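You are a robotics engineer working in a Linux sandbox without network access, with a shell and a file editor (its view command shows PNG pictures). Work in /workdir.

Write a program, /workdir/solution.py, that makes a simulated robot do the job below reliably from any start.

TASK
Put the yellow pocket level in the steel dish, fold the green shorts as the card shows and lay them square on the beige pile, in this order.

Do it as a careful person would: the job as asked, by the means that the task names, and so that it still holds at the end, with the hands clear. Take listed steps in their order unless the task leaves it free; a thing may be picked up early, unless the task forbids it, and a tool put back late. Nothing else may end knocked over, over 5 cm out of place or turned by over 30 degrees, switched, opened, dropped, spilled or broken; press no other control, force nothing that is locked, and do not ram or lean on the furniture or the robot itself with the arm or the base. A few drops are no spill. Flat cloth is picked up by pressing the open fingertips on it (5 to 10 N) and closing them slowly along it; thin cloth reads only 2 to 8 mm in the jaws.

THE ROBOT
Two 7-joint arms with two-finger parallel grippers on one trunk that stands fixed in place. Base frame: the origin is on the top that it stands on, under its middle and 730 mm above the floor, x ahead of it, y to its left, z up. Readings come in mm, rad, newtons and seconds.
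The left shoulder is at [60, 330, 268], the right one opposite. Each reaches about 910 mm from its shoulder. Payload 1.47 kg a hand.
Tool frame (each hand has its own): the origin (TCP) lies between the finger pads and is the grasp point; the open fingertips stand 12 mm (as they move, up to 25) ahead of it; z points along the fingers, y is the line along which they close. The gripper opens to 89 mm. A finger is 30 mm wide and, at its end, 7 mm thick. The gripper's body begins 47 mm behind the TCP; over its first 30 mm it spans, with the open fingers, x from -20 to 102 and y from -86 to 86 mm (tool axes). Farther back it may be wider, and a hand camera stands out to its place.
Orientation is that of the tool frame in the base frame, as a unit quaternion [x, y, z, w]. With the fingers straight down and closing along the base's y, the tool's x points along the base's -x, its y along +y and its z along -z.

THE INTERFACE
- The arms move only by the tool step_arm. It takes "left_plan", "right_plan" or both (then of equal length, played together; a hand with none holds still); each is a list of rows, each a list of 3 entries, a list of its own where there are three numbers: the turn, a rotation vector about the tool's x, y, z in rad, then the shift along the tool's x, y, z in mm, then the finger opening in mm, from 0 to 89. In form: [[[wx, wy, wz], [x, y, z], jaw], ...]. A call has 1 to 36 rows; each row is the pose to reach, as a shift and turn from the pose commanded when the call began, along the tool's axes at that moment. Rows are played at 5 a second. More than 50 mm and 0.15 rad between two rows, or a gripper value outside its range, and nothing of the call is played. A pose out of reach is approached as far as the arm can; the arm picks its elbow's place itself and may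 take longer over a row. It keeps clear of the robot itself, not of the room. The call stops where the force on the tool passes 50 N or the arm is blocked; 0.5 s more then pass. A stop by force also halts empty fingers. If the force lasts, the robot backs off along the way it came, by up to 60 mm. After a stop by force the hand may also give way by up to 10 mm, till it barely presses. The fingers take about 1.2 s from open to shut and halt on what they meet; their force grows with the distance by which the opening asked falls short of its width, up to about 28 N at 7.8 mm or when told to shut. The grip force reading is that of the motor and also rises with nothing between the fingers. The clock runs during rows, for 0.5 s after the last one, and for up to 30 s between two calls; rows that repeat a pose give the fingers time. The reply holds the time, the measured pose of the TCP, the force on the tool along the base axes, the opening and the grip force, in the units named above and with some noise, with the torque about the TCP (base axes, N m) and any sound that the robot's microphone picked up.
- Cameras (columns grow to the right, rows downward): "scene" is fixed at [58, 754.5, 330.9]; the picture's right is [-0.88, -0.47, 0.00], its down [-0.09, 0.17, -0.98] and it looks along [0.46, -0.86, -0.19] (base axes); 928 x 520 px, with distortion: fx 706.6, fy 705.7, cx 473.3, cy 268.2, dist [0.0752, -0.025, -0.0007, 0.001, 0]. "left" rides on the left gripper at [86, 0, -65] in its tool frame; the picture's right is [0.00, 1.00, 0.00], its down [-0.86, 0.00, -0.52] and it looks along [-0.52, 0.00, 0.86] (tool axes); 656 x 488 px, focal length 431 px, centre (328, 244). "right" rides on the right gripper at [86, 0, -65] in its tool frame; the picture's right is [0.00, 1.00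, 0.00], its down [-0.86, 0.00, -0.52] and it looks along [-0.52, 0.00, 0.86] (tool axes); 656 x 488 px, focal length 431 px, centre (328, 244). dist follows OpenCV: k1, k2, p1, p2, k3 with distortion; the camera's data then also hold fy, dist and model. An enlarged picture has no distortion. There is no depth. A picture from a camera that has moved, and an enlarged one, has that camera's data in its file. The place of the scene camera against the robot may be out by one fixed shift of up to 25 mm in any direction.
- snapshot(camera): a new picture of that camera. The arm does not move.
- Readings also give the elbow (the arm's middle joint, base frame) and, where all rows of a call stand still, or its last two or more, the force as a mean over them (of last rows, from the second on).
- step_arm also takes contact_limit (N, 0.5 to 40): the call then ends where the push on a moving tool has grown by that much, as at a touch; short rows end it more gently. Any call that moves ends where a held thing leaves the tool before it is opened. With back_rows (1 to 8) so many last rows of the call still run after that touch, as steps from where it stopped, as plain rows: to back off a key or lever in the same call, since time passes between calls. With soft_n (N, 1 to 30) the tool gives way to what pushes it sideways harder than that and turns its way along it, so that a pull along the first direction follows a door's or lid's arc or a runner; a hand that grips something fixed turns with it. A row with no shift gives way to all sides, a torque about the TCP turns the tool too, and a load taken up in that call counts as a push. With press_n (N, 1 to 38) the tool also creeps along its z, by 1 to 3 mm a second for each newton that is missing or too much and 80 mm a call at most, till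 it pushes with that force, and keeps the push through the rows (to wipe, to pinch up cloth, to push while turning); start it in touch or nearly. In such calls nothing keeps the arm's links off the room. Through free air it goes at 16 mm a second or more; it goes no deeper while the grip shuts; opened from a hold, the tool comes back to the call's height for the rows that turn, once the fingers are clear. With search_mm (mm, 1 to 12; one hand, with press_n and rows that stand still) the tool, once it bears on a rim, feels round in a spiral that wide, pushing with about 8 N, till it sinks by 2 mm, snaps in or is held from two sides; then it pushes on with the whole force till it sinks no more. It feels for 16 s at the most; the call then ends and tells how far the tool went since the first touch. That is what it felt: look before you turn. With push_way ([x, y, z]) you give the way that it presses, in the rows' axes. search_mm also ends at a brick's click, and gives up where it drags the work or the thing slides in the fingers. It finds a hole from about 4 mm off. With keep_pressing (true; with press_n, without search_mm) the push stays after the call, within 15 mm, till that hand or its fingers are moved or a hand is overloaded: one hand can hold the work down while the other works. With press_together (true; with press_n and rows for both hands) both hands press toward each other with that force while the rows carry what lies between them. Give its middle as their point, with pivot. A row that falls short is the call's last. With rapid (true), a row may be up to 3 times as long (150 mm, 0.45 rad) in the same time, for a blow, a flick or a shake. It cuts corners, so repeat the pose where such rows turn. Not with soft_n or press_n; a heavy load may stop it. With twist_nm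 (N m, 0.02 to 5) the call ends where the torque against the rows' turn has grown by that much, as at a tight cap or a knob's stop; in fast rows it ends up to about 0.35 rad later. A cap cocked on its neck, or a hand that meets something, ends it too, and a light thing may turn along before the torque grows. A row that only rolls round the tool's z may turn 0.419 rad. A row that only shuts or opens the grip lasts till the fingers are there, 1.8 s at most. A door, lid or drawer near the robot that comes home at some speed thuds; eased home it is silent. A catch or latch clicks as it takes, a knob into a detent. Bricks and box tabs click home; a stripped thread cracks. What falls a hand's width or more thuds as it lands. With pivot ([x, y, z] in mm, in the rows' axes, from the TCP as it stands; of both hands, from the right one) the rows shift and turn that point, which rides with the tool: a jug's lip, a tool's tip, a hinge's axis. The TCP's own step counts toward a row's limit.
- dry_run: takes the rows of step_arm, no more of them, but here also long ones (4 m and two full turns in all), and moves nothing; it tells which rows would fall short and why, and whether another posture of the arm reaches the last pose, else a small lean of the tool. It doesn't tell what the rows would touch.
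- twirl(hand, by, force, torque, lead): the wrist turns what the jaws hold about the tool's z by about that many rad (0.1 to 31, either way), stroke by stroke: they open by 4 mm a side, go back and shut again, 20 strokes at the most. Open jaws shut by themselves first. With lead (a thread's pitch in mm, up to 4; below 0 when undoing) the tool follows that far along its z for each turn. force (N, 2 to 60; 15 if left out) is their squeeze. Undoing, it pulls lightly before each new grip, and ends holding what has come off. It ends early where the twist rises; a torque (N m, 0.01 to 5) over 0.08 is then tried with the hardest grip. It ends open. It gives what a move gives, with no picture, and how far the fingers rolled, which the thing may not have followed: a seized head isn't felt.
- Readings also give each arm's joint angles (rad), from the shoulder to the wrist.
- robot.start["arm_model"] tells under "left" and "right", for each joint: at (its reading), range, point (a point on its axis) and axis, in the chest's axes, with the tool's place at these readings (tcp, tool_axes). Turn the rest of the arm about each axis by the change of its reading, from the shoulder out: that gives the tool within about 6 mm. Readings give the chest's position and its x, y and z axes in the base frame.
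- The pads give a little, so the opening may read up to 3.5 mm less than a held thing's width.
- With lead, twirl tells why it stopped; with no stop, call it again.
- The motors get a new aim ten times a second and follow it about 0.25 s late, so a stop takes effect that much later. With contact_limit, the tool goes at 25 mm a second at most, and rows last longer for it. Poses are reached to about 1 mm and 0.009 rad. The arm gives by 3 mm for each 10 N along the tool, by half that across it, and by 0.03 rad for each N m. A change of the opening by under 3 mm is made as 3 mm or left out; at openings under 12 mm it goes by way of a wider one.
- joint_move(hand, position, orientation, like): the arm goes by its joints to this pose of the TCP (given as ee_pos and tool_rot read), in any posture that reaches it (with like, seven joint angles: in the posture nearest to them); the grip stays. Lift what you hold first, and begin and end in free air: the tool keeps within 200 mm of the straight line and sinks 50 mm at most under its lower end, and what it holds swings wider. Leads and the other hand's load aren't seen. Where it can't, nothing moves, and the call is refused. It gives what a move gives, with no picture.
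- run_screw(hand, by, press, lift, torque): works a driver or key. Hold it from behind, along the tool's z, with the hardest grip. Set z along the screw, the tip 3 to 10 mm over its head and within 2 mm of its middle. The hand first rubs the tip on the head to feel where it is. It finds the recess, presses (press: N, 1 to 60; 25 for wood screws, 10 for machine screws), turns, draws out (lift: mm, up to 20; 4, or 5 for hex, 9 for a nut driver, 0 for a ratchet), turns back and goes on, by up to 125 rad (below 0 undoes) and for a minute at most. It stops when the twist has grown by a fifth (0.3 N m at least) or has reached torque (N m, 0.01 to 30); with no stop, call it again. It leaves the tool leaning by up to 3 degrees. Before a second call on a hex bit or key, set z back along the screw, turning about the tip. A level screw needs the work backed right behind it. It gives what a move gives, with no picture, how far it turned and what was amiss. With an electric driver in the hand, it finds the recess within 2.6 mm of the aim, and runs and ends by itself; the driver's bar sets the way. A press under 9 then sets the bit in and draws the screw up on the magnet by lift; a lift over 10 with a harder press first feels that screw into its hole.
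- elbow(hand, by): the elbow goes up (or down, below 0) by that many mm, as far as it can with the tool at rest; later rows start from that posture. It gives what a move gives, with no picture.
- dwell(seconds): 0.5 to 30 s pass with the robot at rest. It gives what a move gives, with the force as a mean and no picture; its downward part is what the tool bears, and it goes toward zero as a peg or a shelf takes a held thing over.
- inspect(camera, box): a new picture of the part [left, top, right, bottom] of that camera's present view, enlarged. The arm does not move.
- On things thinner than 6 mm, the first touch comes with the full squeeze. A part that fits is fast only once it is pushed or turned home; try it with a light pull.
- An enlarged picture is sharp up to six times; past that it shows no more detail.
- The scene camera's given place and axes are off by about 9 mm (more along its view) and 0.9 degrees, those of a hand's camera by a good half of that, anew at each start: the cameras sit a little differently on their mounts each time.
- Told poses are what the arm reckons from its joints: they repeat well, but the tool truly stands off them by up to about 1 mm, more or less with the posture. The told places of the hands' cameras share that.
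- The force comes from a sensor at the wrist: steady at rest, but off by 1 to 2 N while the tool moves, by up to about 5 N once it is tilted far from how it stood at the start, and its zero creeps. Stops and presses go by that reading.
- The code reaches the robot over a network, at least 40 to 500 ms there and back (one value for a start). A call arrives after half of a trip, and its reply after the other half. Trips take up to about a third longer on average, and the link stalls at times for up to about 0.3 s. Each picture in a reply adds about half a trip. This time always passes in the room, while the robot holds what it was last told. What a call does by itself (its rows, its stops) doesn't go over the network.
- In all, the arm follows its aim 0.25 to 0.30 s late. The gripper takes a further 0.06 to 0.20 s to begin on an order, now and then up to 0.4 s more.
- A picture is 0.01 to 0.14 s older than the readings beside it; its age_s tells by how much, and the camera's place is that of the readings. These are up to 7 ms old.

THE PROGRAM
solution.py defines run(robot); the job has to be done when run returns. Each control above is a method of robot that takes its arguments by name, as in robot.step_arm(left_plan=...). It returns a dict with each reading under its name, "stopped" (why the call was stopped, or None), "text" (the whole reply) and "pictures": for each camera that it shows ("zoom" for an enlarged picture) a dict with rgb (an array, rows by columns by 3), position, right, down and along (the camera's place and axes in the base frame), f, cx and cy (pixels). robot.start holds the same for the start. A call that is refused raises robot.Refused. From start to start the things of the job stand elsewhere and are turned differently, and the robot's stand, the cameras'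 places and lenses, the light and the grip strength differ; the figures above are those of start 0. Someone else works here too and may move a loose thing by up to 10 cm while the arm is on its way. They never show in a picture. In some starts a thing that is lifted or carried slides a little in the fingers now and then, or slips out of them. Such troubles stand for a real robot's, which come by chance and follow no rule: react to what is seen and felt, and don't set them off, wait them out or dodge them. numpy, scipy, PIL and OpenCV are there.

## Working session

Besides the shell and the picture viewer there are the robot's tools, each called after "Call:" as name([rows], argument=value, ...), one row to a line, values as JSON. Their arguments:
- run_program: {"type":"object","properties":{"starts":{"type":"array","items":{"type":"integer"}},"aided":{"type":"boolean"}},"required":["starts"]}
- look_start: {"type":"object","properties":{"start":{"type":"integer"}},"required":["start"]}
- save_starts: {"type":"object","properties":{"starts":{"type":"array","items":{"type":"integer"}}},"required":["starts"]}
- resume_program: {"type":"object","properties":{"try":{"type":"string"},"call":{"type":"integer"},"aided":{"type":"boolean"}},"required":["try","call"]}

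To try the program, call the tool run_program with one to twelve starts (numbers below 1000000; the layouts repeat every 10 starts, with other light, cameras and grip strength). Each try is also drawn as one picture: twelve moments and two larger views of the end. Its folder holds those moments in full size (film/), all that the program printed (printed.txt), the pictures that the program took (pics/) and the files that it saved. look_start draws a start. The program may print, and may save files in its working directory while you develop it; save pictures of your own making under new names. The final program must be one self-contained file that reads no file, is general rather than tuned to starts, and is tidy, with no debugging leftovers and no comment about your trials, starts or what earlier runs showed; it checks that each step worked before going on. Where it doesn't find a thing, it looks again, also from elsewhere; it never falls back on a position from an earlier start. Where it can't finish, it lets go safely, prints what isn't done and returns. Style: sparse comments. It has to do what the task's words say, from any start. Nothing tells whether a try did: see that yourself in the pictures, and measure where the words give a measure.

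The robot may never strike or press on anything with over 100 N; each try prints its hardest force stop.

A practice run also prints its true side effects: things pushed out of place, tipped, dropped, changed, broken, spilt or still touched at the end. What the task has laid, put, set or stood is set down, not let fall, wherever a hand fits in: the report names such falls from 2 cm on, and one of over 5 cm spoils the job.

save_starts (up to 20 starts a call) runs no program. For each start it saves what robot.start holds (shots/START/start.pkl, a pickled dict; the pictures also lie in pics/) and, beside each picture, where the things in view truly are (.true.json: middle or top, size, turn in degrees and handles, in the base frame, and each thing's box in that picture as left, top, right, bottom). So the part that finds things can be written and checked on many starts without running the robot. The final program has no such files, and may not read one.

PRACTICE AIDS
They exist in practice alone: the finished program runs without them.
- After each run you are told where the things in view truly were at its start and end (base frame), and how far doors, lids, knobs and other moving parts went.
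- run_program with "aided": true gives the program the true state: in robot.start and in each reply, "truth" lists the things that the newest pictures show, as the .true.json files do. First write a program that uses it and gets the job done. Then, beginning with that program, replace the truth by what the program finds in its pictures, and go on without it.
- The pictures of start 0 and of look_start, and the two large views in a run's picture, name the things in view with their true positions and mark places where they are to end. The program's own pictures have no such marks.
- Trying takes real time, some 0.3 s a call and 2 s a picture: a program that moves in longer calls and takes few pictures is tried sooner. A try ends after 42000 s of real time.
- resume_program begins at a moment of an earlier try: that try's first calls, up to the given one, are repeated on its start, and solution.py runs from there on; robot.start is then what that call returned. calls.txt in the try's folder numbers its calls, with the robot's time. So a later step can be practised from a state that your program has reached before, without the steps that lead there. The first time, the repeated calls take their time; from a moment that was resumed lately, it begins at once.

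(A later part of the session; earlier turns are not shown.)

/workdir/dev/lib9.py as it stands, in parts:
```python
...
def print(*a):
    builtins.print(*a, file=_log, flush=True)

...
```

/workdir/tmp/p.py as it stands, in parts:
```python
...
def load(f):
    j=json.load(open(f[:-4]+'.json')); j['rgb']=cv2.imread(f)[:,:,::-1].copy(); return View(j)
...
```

View /workdir/tmp/b.png

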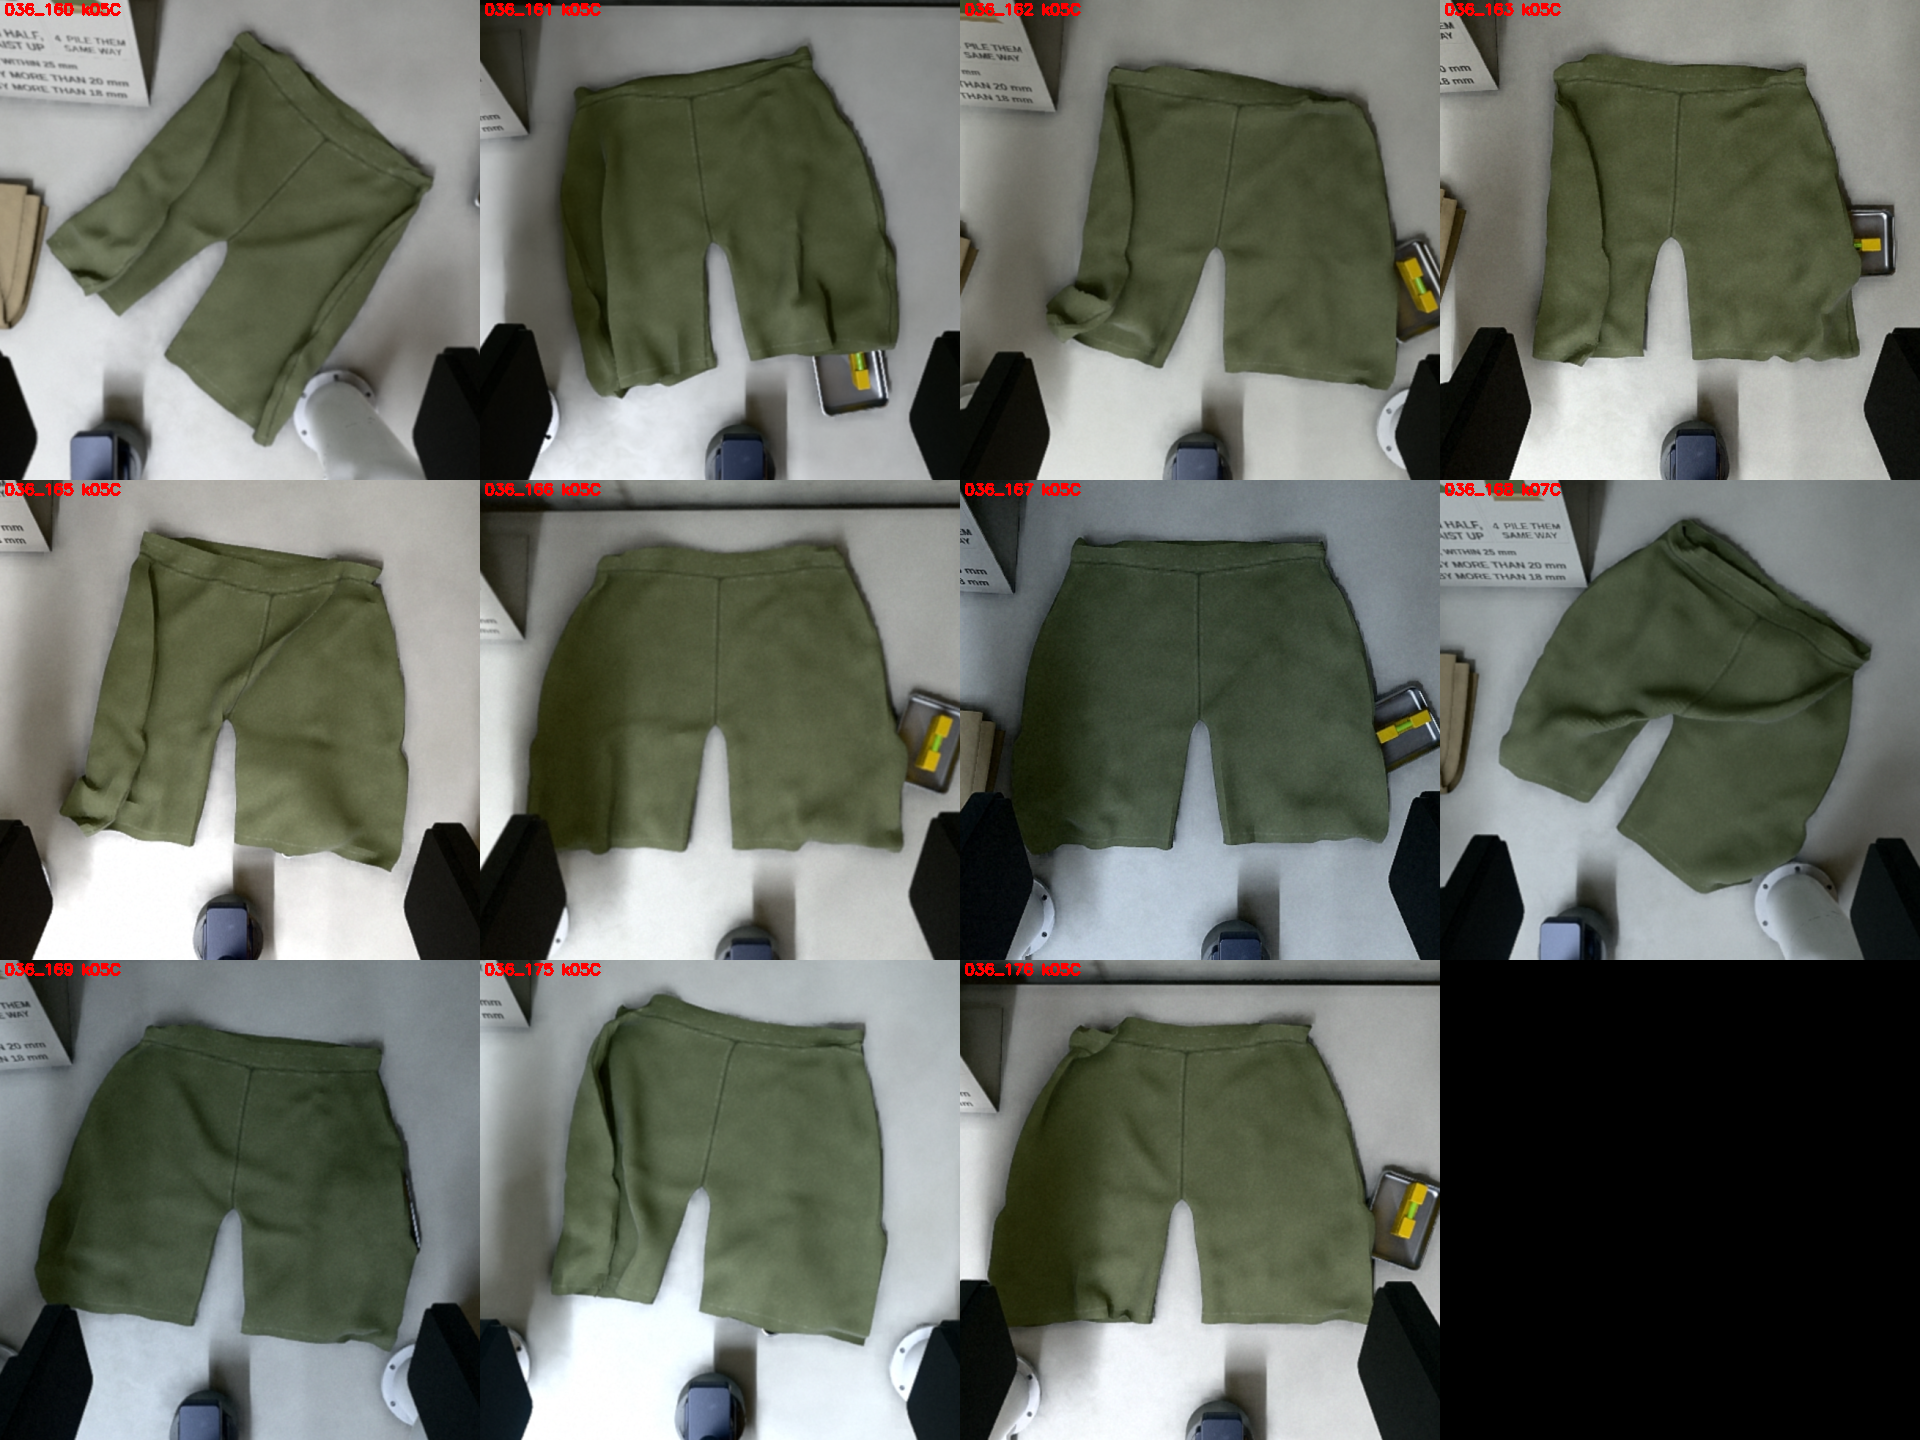

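View /workdir/tmp/c.png

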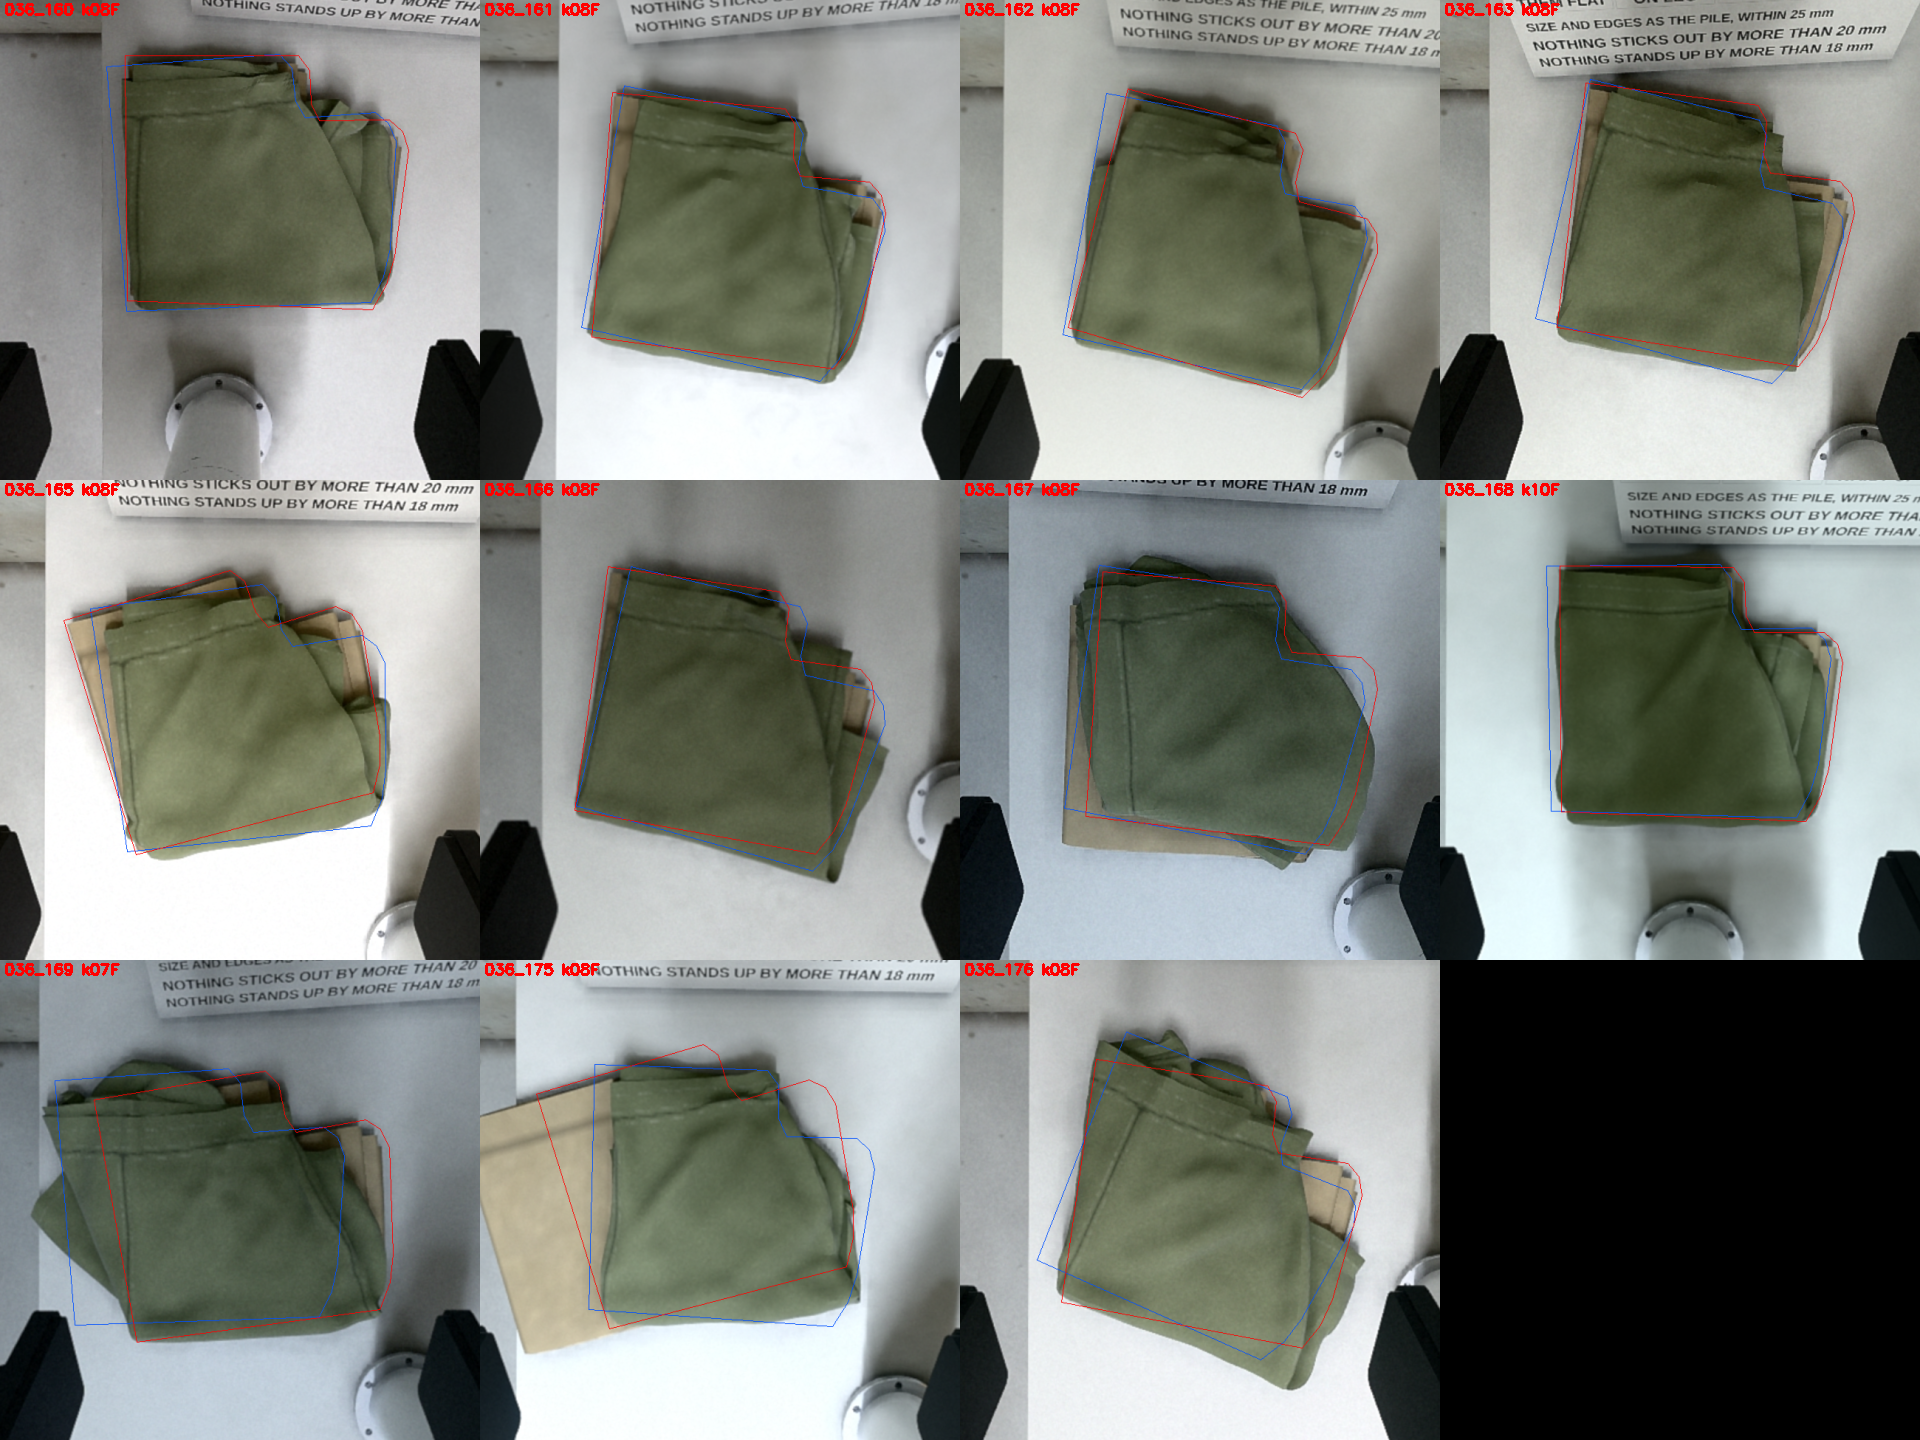

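View /workdir/tmp/a.png

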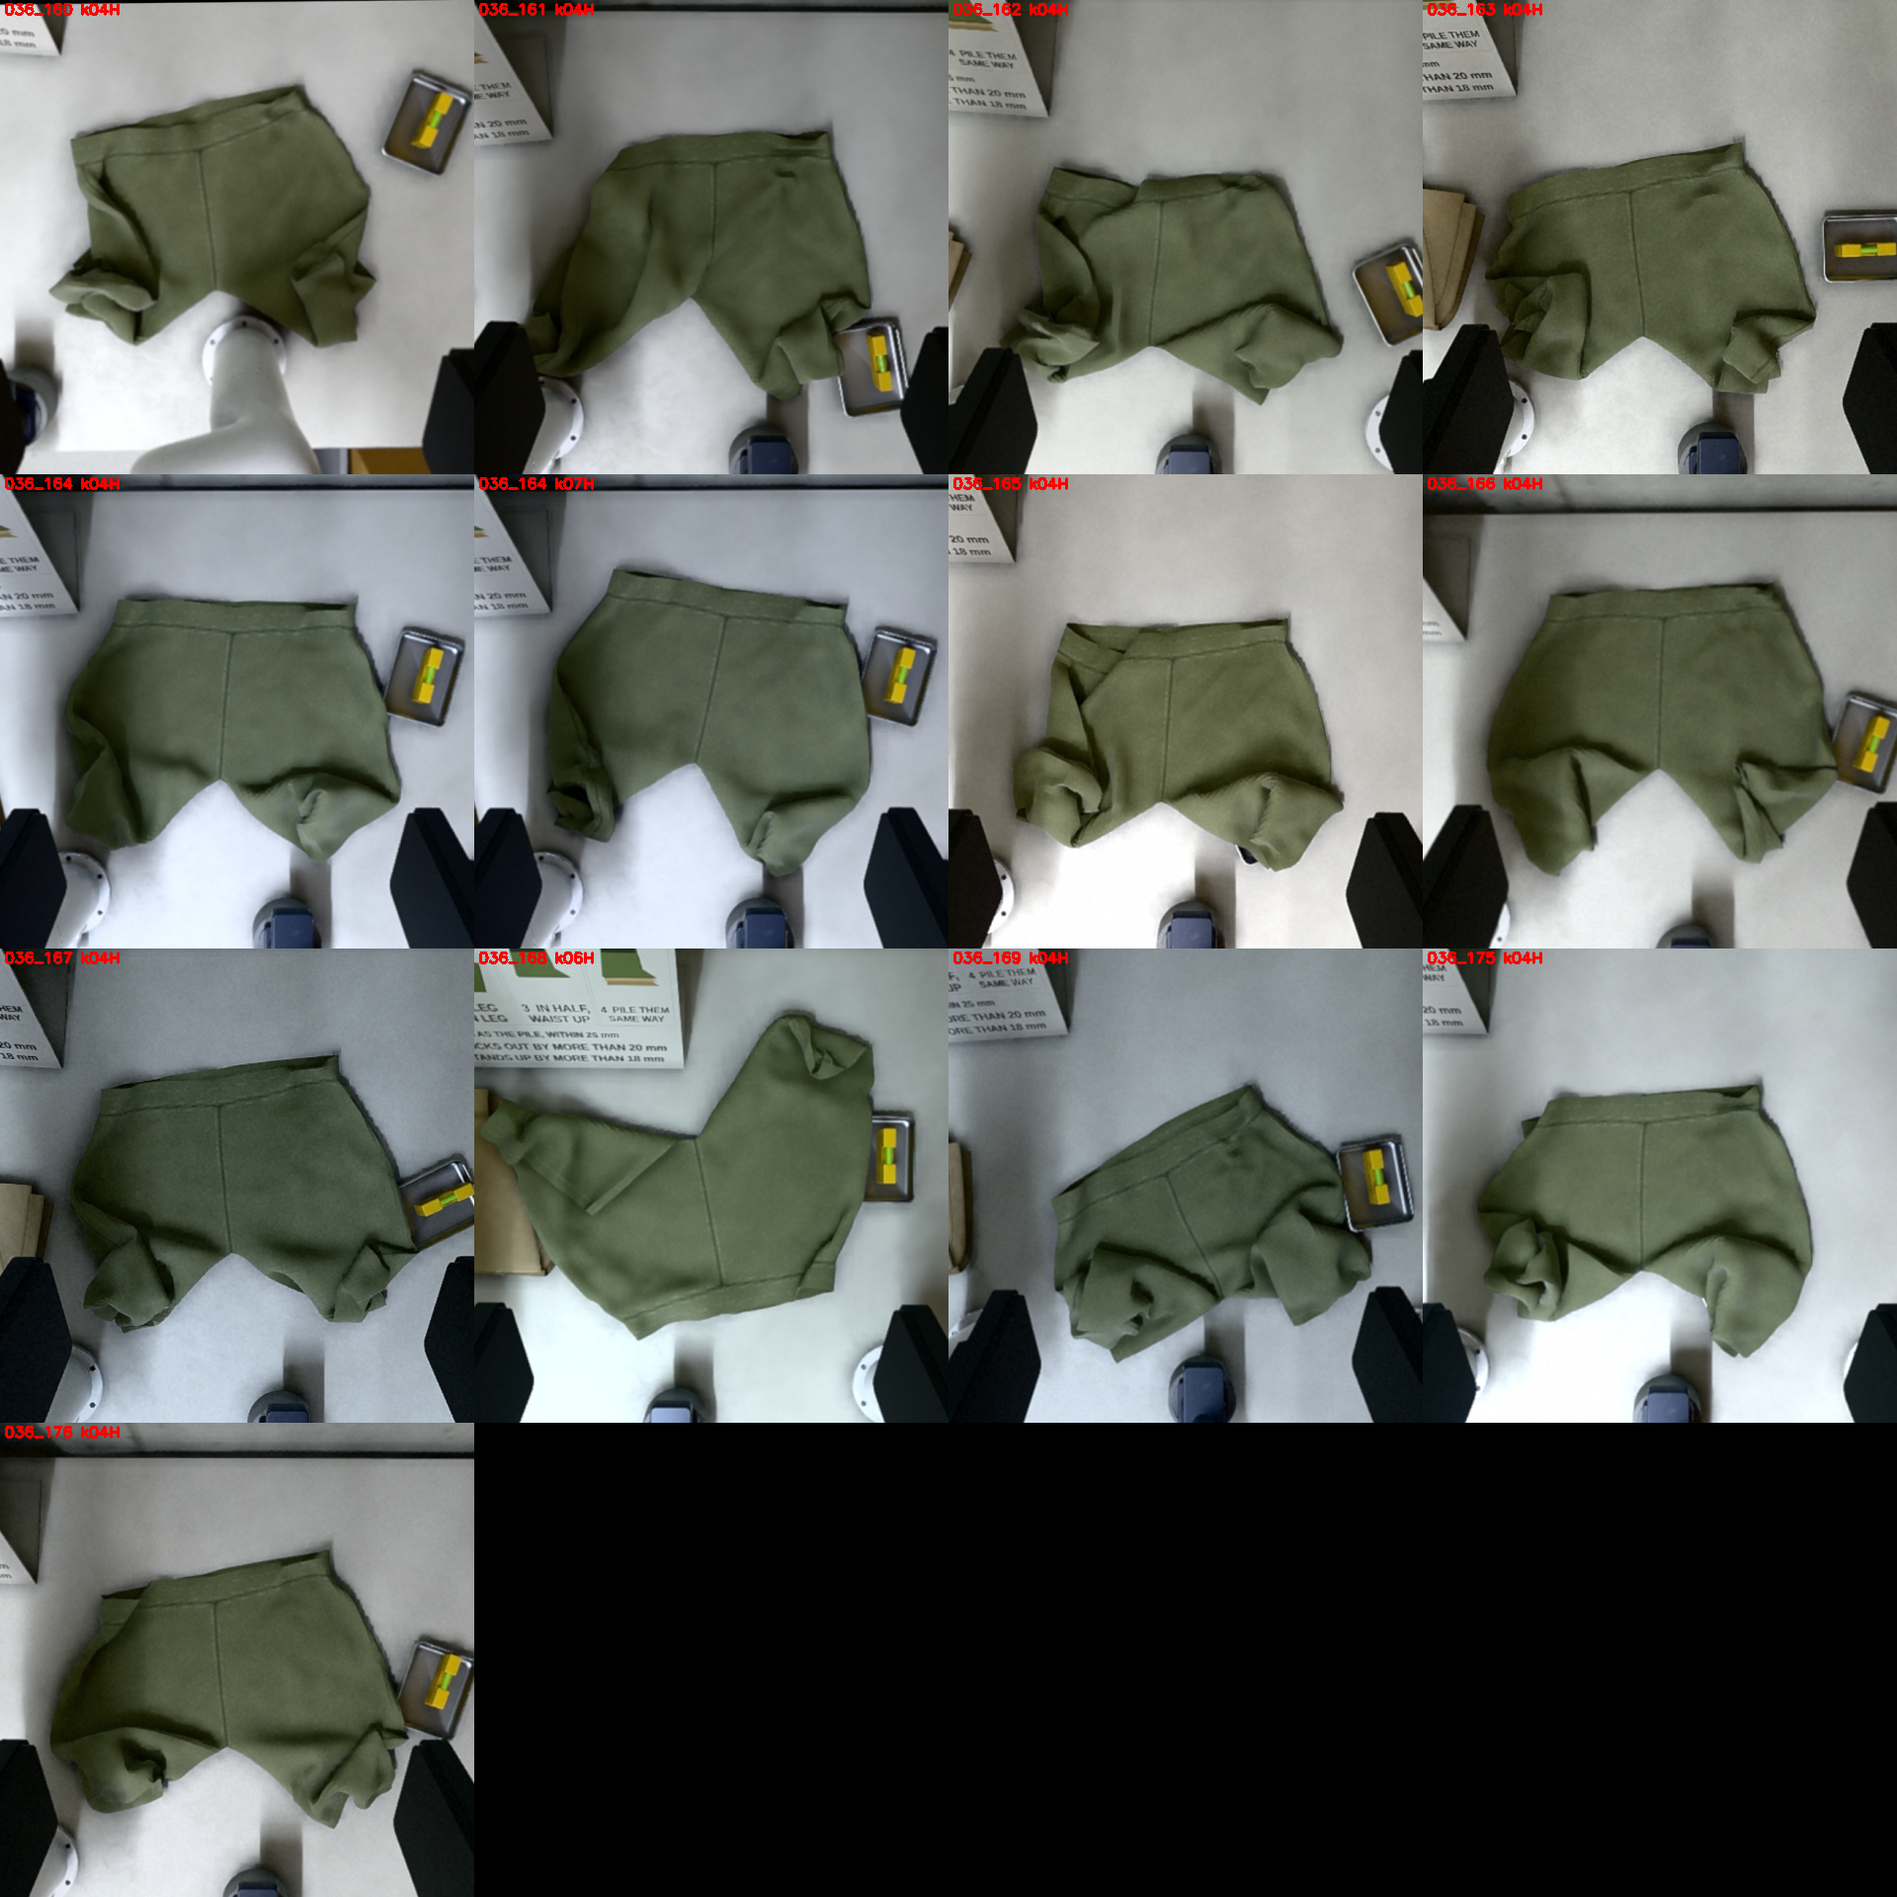

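```bash
cd /workdir; for s in 160 161 162 163 165 166 167 168 169 175 176; do echo "--- $s"; awk '/^leg on leg/{f=1} f&&/^PAT/{exit} f' runs/036_start$s/log.txt | grep -E "leg on leg|pinched|carried|drawn|T folded|T beige|T pile" | cut -c1-190 | head -8; done
```

```text
--- 160
leg on leg (639,-221,-48.4) length 491 width 271 area 118414 [-184.3    1.4 -245.8    1.  -271.3   -3.9 -288.1  -15.1]
   pinched t=315.6 real=5992 | l [444, -42, 32] g10.8 F[-0.6, -0.7, 10.0] | r [288, -168, 30] g10.8 F[-0.8, 2.4, 8.8]
   carried t=324.9 real=6226 | l [522, 398, 327] g8.5 F[0.0, -0.4, -1.9] | r [516, 195, 322] g10.3 F[0.1, 0.0, -1.5]
   carried t=328.9 real=6304 | l [248, 396, 75] g8.7 F[1.9, -1.2, 1.0] | r [244, 191, 71] g10.8 F[2.9, 0.6, 3.5]
   drawn t=330.8 real=6369 | l [248, 396, 75] g8.7 F[2.0, -1.0, 1.0] | r [244, 191, 71] g10.8 F[2.8, 0.7, 3.3]
      T folded beige centre=[352,275,24] yaw=-90
--- 161
leg on leg (605,172,-11.9) length 474 width 260 area 111857 [-188.6    0.9 -239.9   -0.7 -259.7    1.  -264.    -5.3]
   pinched t=296.4 real=5171 | l [340, 200, 31] g9.6 F[-2.3, -0.1, 9.1] | r [296, 19, 30] g10.4 F[0.6, 0.4, 9.1]
   carried t=306.0 real=5535 | l [457, 619, 330] g6.7 F[0.0, -0.8, -0.4] | r [465, 428, 322] g10.0 F[-0.2, 2.2, -3.5]
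   carried t=310.2 real=5693 | l [193, 598, 82] g6.7 F[0.3, -2.1, 0.3] | r [192, 405, 69] g10.0 F[1.2, 3.4, 0.0]
   drawn t=312.0 real=5771 | l [186, 597, 77] g6.7 F[1.5, -0.5, 1.6] | r [194, 406, 76] g10.0 F[0.2, 1.8, -0.7]
   drawn t=322.5 real=6127 | l [134, 736, 76] g6.7 F[1.0, -1.8, 1.0] | r [313, 230, 132] g44.0 F[0.1, 0.1, -0.1]
      T folded beige centre=[227,604,24] yaw=-95
--- 162
leg on leg (635,-220,-50.9) length 491 width 271 area 117861 [-184.     1.7 -242.7   -0.5 -270.9   -2.  -290.8   -8.5]
   pinched t=268.3 real=4993 | l [448, -33, 32] g8.1 F[-2.2, -0.4, 9.7] | r [282, -156, 30] g10.5 F[-0.3, 1.8, 8.6]
   carried t=278.9 real=5354 | l [520, 560, 330] g7.5 F[-0.1, -0.6, -2.0] | r [465, 358, 321] g9.9 F[-1.0, 2.4, -1.2]
   carried t=282.2 real=5495 | l [255, 628, 77] g7.5 F[1.4, -0.6, 0.2] | r [201, 424, 68] g9.6 F[0.5, 0.8, 1.7]
   drawn t=284.1 real=5580 | l [254, 644, 77] g7.5 F[0.9, -2.1, 0.0] | r [200, 439, 67] g9.6 F[-0.9, -0.3, 1.8]
      T folded beige centre=[326,499,24] yaw=-104
--- 163
leg on leg (606,186,-6.0) length 483 width 253 area 109845 [-196.9   -4.2 -236.4    2.1 -252.6    0.2 -252.2    2. ]
   pinched t=259.8 real=4682 | l [342, 186, 31] g9.2 F[-0.2, -0.6, 8.8] | r [314, 8, 31] g9.9 F[-0.7, -0.3, 9.6]
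   carried t=268.2 real=4997 | l [537, 575, 329] g8.2 F[-0.3, -1.5, 0.0] | r [509, 393, 323] g8.9 F[0.2, 1.4, -2.6]
   carried t=271.5 real=5126 | l [266, 608, 75] g8.2 F[1.5, -0.2, 1.4] | r [237, 423, 71] g9.2 F[2.0, -0.3, 2.9]
   drawn t=273.4 real=5220 | l [265, 643, 75] g8.2 F[0.7, -2.6, 1.3] | r [235, 457, 70] g8.9 F[-0.9, -1.7, 2.5]
      T folded beige centre=[355,509,24] yaw=-98
--- 165
leg on leg (613,187,-10.1) length 493 width 269 area 118532 [-187.3    2.6 -237.7    0.4 -268.5   -1.  -289.4   -7.4]
   pinched t=311.7 real=5298 | l [348, 207, 30] g7.9 F[-0.4, 0.3, 9.7] | r [307, 13, 30] g10.4 F[0.5, 1.4, 8.6]
   carried t=322.2 real=5661 | l [526, 590, 329] g7.2 F[-0.3, -1.2, -0.7] | r [519, 390, 321] g8.6 F[0.4, 0.1, 0.7]
   carried t=325.8 real=5795 | l [253, 588, 74] g7.2 F[1.4, -0.5, 1.6] | r [247, 385, 68] g8.6 F[1.7, 1.5, 1.4]
   drawn t=328.0 real=5873 | l [220, 634, 74] g7.2 F[1.5, -2.3, 0.7] | r [271, 437, 67] g8.3 F[-1.3, -1.5, 3.5]
      T folded beige centre=[355,545,24] yaw=-73
--- 166
leg on leg (611,178,-10.5) length 475 width 269 area 113195 [-189.9   -1.6 -240.1    0.7 -269.1   -2.2 -282.9  -13.8]
   pinched t=252.4 real=4390 | l [349, 200, 30] g11.6 F[1.4, -0.8, 8.6] | r [301, 7, 30] g12.1 F[-1.3, 1.3, 9.4]
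   carried t=260.8 real=4652 | l [484, 514, 327] g11.6 F[0.2, -0.2, -0.7] | r [476, 310, 326] g11.6 F[-0.3, 0.0, -1.4]
   carried t=264.8 real=4790 | l [212, 520, 73] g11.6 F[1.7, -0.7, 1.7] | r [204, 317, 70] g11.6 F[0.1, 0.4, 0.2]
   drawn t=266.4 real=4858 | l [212, 520, 73] g11.6 F[1.7, -0.7, 1.5] | r [204, 317, 70] g11.6 F[0.0, 0.3, -0.1]
   drawn t=274.8 real=5196 | l [93, 733, 73] g11.6 F[1.5, -1.7, 0.5] | r [323, 146, 129] g43.5 F[-0.3, 0.1, -0.2]
      T folded beige centre=[182,597,24] yaw=-98
--- 167
leg on leg (620,180,-4.0) length 511 width 279 area 130067 [-206.6    1.2 -278.6    0.2 -279.3    0.3 -282.9   18.1]
   pinched t=300.5 real=4983 | l [356, 171, 29] g9.3 F[0.5, 0.2, 10.5] | r [332, -44, 33] g9.3 F[1.1, 0.6, 9.5]
   carried t=311.2 real=5352 | l [541, 544, 326] g7.7 F[-0.1, -0.4, -2.0] | r [498, 327, 324] g8.0 F[0.2, -0.2, -0.5]
   carried t=314.9 real=5517 | l [271, 590, 73] g7.7 F[1.8, -1.5, 0.6] | r [230, 372, 75] g9.0 F[3.1, -1.2, 7.5]
   drawn t=317.6 real=5647 | l [220, 634, 74] g7.7 F[1.8, -0.1, 0.0] | r [190, 419, 73] g8.3 F[1.5, -4.2, 6.0]
      T folded beige centre=[282,539,24] yaw=-92
--- 168
leg on leg (622,-218,-50.7) length 478 width 261 area 108307 [-178.9    1.5 -230.3   -0.2 -260.7   -0.6 -280.3  -22.6]
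   pinched t=349.0 real=6355 | l [436, -30, 30] g8.4 F[-0.8, 1.9, 8.7] | r [283, -143, 30] g10.4 F[1.2, -0.4, 8.7]
   carried t=359.5 real=6561 | l [534, 441, 328] g7.2 F[-0.3, 0.5, -1.1] | r [526, 248, 325] g9.6 F[0.0, 1.2, -2.0]
   carried t=363.6 real=6649 | l [261, 440, 75] g7.2 F[1.3, 0.4, 0.5] | r [255, 246, 72] g9.6 F[2.2, 0.7, 2.5]
   drawn t=365.6 real=6699 | l [261, 440, 75] g7.2 F[1.0, 0.3, 0.6] | r [255, 246, 72] g9.6 F[2.1, 0.9, 2.6]
      T folded beige centre=[369,318,24] yaw=-90
--- 169
leg on leg (634,-213,-48.8) length 492 width 268 area 119417 [-184.     1.1 -237.2   -0.7 -268.3    1.8 -281.5   -1.2]
   pinched t=272.5 real=5134 | l [442, -32, 29] g11.5 F[0.1, -0.8, 10.7] | r [286, -156, 30] g10.2 F[1.7, 0.0, 7.4]
   carried t=283.4 real=5460 | l [461, 618, 332] g11.5 F[-0.2, -0.4, -2.2] | r [470, 418, 325] g9.3 F[-0.3, 0.3, -0.2]
   carried t=287.5 real=5600 | l [189, 600, 77] g11.5 F[0.7, -0.7, 0.2] | r [196, 396, 73] g9.6 F[-0.1, 0.8, 0.3]
   drawn t=289.4 real=5666 | l [178, 615, 76] g11.5 F[0.6, -1.1, -0.2] | r [206, 413, 72] g9.6 F[-0.8, 0.3, 0.7]
      T folded beige centre=[306,510,24] yaw=-81
--- 175
leg on leg (611,180,-8.9) length 477 width 268 area 117363 [-195.     1.7 -239.5   -0.6 -267.6   -0.8 -281.9    0.7]
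   pinched t=291.0 real=4954 | l [346, 196, 30] g10.9 F[0.0, 0.4, 8.8] | r [308, 2, 31] g10.2 F[0.2, 0.3, 7.7]
   carried t=300.0 real=5197 | l [561, 493, 329] g10.2 F[-0.4, 1.1, -1.5] | r [549, 297, 325] g9.6 F[-0.4, -0.1, -1.4]
   carried t=304.1 real=5349 | l [287, 499, 76] g10.2 F[1.2, 0.3, 0.8] | r [277, 299, 68] g9.6 F[0.3, 0.1, 0.2]
   drawn t=306.8 real=5487 | l [219, 631, 76] g9.6 F[2.6, -1.8, -0.6] | r [272, 436, 68] g9.6 F[-1.1, -1.0, 0.9]
      T folded beige centre=[323,637,24] yaw=-73
--- 176
leg on leg (611,168,-12.0) length 484 width 268 area 113651 [-184.3    1.6 -236.    -1.4 -268.2    2.  -280.2   -3.1]
   pinched t=274.9 real=4626 | l [346, 197, 30] g10.9 F[-0.4, -0.4, 9.1] | r [295, -2, 29] g9.2 F[-0.8, -1.1, 10.1]
   carried t=283.2 real=4851 | l [486, 510, 328] g9.2 F[-0.1, -0.2, -1.3] | r [476, 302, 325] g8.4 F[0.4, 0.0, -0.4]
   carried t=286.8 real=4960 | l [214, 515, 74] g9.5 F[2.2, -0.6, 2.1] | r [204, 305, 69] g8.4 F[0.2, 0.1, -0.1]
   drawn t=288.6 real=5028 | l [214, 515, 74] g9.5 F[2.1, -0.6, 2.0] | r [204, 305, 69] g8.4 F[0.3, 0.1, 0.0]
   drawn t=297.7 real=5374 | l [97, 736, 74] g9.5 F[1.1, -2.1, 0.5] | r [323, 136, 129] g43.7 F[0.3, -0.5, 0.0]
      T folded beige centre=[182,597,24] yaw=-98
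```

```bash
cd /workdir; cat tmp/t1.py; grep -n -A6 "k04H" runs/036_start164/log.txt | cut -c1-250; head -12 runs/036_start164/log.txt | cut -c1-200; python3 -c "
import json,glob
f=glob.glob('shots/160/pics/*scene*.true.json')[0]
d=json.load(open(f)); print(type(d), list(d)[:5] if isinstance(d,dict) else '')
for t in (d['things'] if 'things' in d else d.values()): print(t)
"
```

```text
exec(open('/workdir/tmp/p.py').read())
import re
for d in sorted(glob.glob('/workdir/runs/029_*')):
    out=[]
    for f in sorted(glob.glob(d+'/k*[HCB].png')):
        im=cv2.imread(f); n=im.shape[0]
        v=View(dict(rgb=im[:,:,::-1],right=[0,-1,0],down=[-1,0,0],along=[0,0,-1],position=np.array([0,0,1100.]),f=1000,cx=n/2,cy=n/2))
        o=shorts_in(v,0)
        if o is None: continue
        c=crotch(o); w=next(filter(None,(find_waist(o,a) for a in (0,-35,35,180))),None)
        out.append('%s:%s/%s'%(f[-7:-4],'-' if c is None else '%.0f'%angle(c),'-' if not w else '%.0f'%angle(perp(w[1].point-w[0].point))))
    print(d[-3:],*out)
64:== k04H t=156.0 real=2488 area 154377
65-      T green work s centre=[302,90,12] own_corners=[[177,285,16],[122,-44,7],[500,-109,15],[508,250,17]] top_z=70 lies_open=0.65
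66-   q ('r', [26, 7, 4, 119, -1, 54, -61])
67-   corner right [ 500.4 -104.3] -> [500.1 -95.1] 5
68-   touch t=166.2 real=2582 | r [502, -68, 27] g46.4 F[-0.9, -1.4, 7.2]
69-   pinched t=175.2 real=2818 | r [502, -66, 28] g3.5 F[-2.3, 1.5, 8.0]
70-   q
variant {'ph': 12}
   q ('r', [-1, -45, 0, 99, 0, 111, 0])
   dish score 0.158
   q ('l', [65, -28, 2, 96, -28, 98, 60])
   q ('l', [-77, -32, 1, 98, 32, 104, -65])
   pile miss 2.3
survey (553,496,3.0) (376,-212,165.0) (25,686,23.4) (233,-120,55.8) [302.5 206.7]
   q ('l', [-14, -37, 1, 113, 33, 109, -93])
   q ('l', [55, -56, 1, 126, -24, 91, 51])
calibrate left [1.2 0. ] [array([304.2, 208.4]), array([303. , 209.7])] [array([310. , 199.6, 579.5]), array([310.5, 201.1, 580. ])]
   q ('r', [1, -42, 0, 117, 32, 102, -81])
   q ('r', [74, -49, -1, 122, -30, 96, 67])
<class 'dict'> ['time_s', 'things']
{'name': 'yellow pocket level', 'centre': [279.0, -401.0, 16.0], 'size': [80.0, 18.0, 31.0], 'yaw': 145.0, 'tilt': 0, 'foot_top_z': [0.0, 31.0], 'box': [413, 368, 482, 399]}
{'name': 'steel dish', 'top': [407.0, -601.0, 4.0], 'size': [94.0, 124.0], 'yaw': -113.0}
{'name': 'green work shorts', 'centre': [326.0, -117.0, 27.0], 'corners': [[470.0, -197.0, 4.0], [436.0, -12.0, 2.0], [212.0, -33.0, 65.0], [275.0, -252.0, 11.0]], 'top_z': 97.0, 'own_corners': [[300.0, -87.0, 1.0], [252.0, -182.0, 1.0], [446.0, -187.0, 2.0], [377.0, -58.0, 1.0]], 'lies_open': 0.24, 'neck': [436.0, -36.0, 1.0], 'box': [278, 266, 471, 358]}
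{'name': 'folding card', 'centre': [612.0, 145.0, 130.0], 'size': [420.0, 161.0, 259.0], 'yaw': -95.0, 'tilt': 0, 'foot_top_z': [0.0, 259.0], 'box': [346, 141, 516, 302]}
{'name': 'folded beige shorts', 'centre': [345.0, 255.0, 24.0], 'size': [317.0, 278.0, 16.0], 'yaw': -95.0, 'tilt': 0, 'foot_top_z': [16.0, 32.0], 'box': [277, 248, 348, 272]}
{'name': 'steel dish', 'centre': [407.0, -601.0, 10.0], 'size': [100.0, 130.0, 20.0], 'yaw': -113.0, 'tilt': 0, 'foot_top_z': [0.0, 20.0], 'box': [584, 388, 738, 454]}
{'name': 'folded beige shorts', 'centre': [325.0, 249.0, 8.0], 'size': [317.0, 278.0, 16.0], 'yaw': -97.0, 'tilt': 0, 'foot_top_z': [-3.0, 18.0], 'box': [317, 268, 347, 274]}
```

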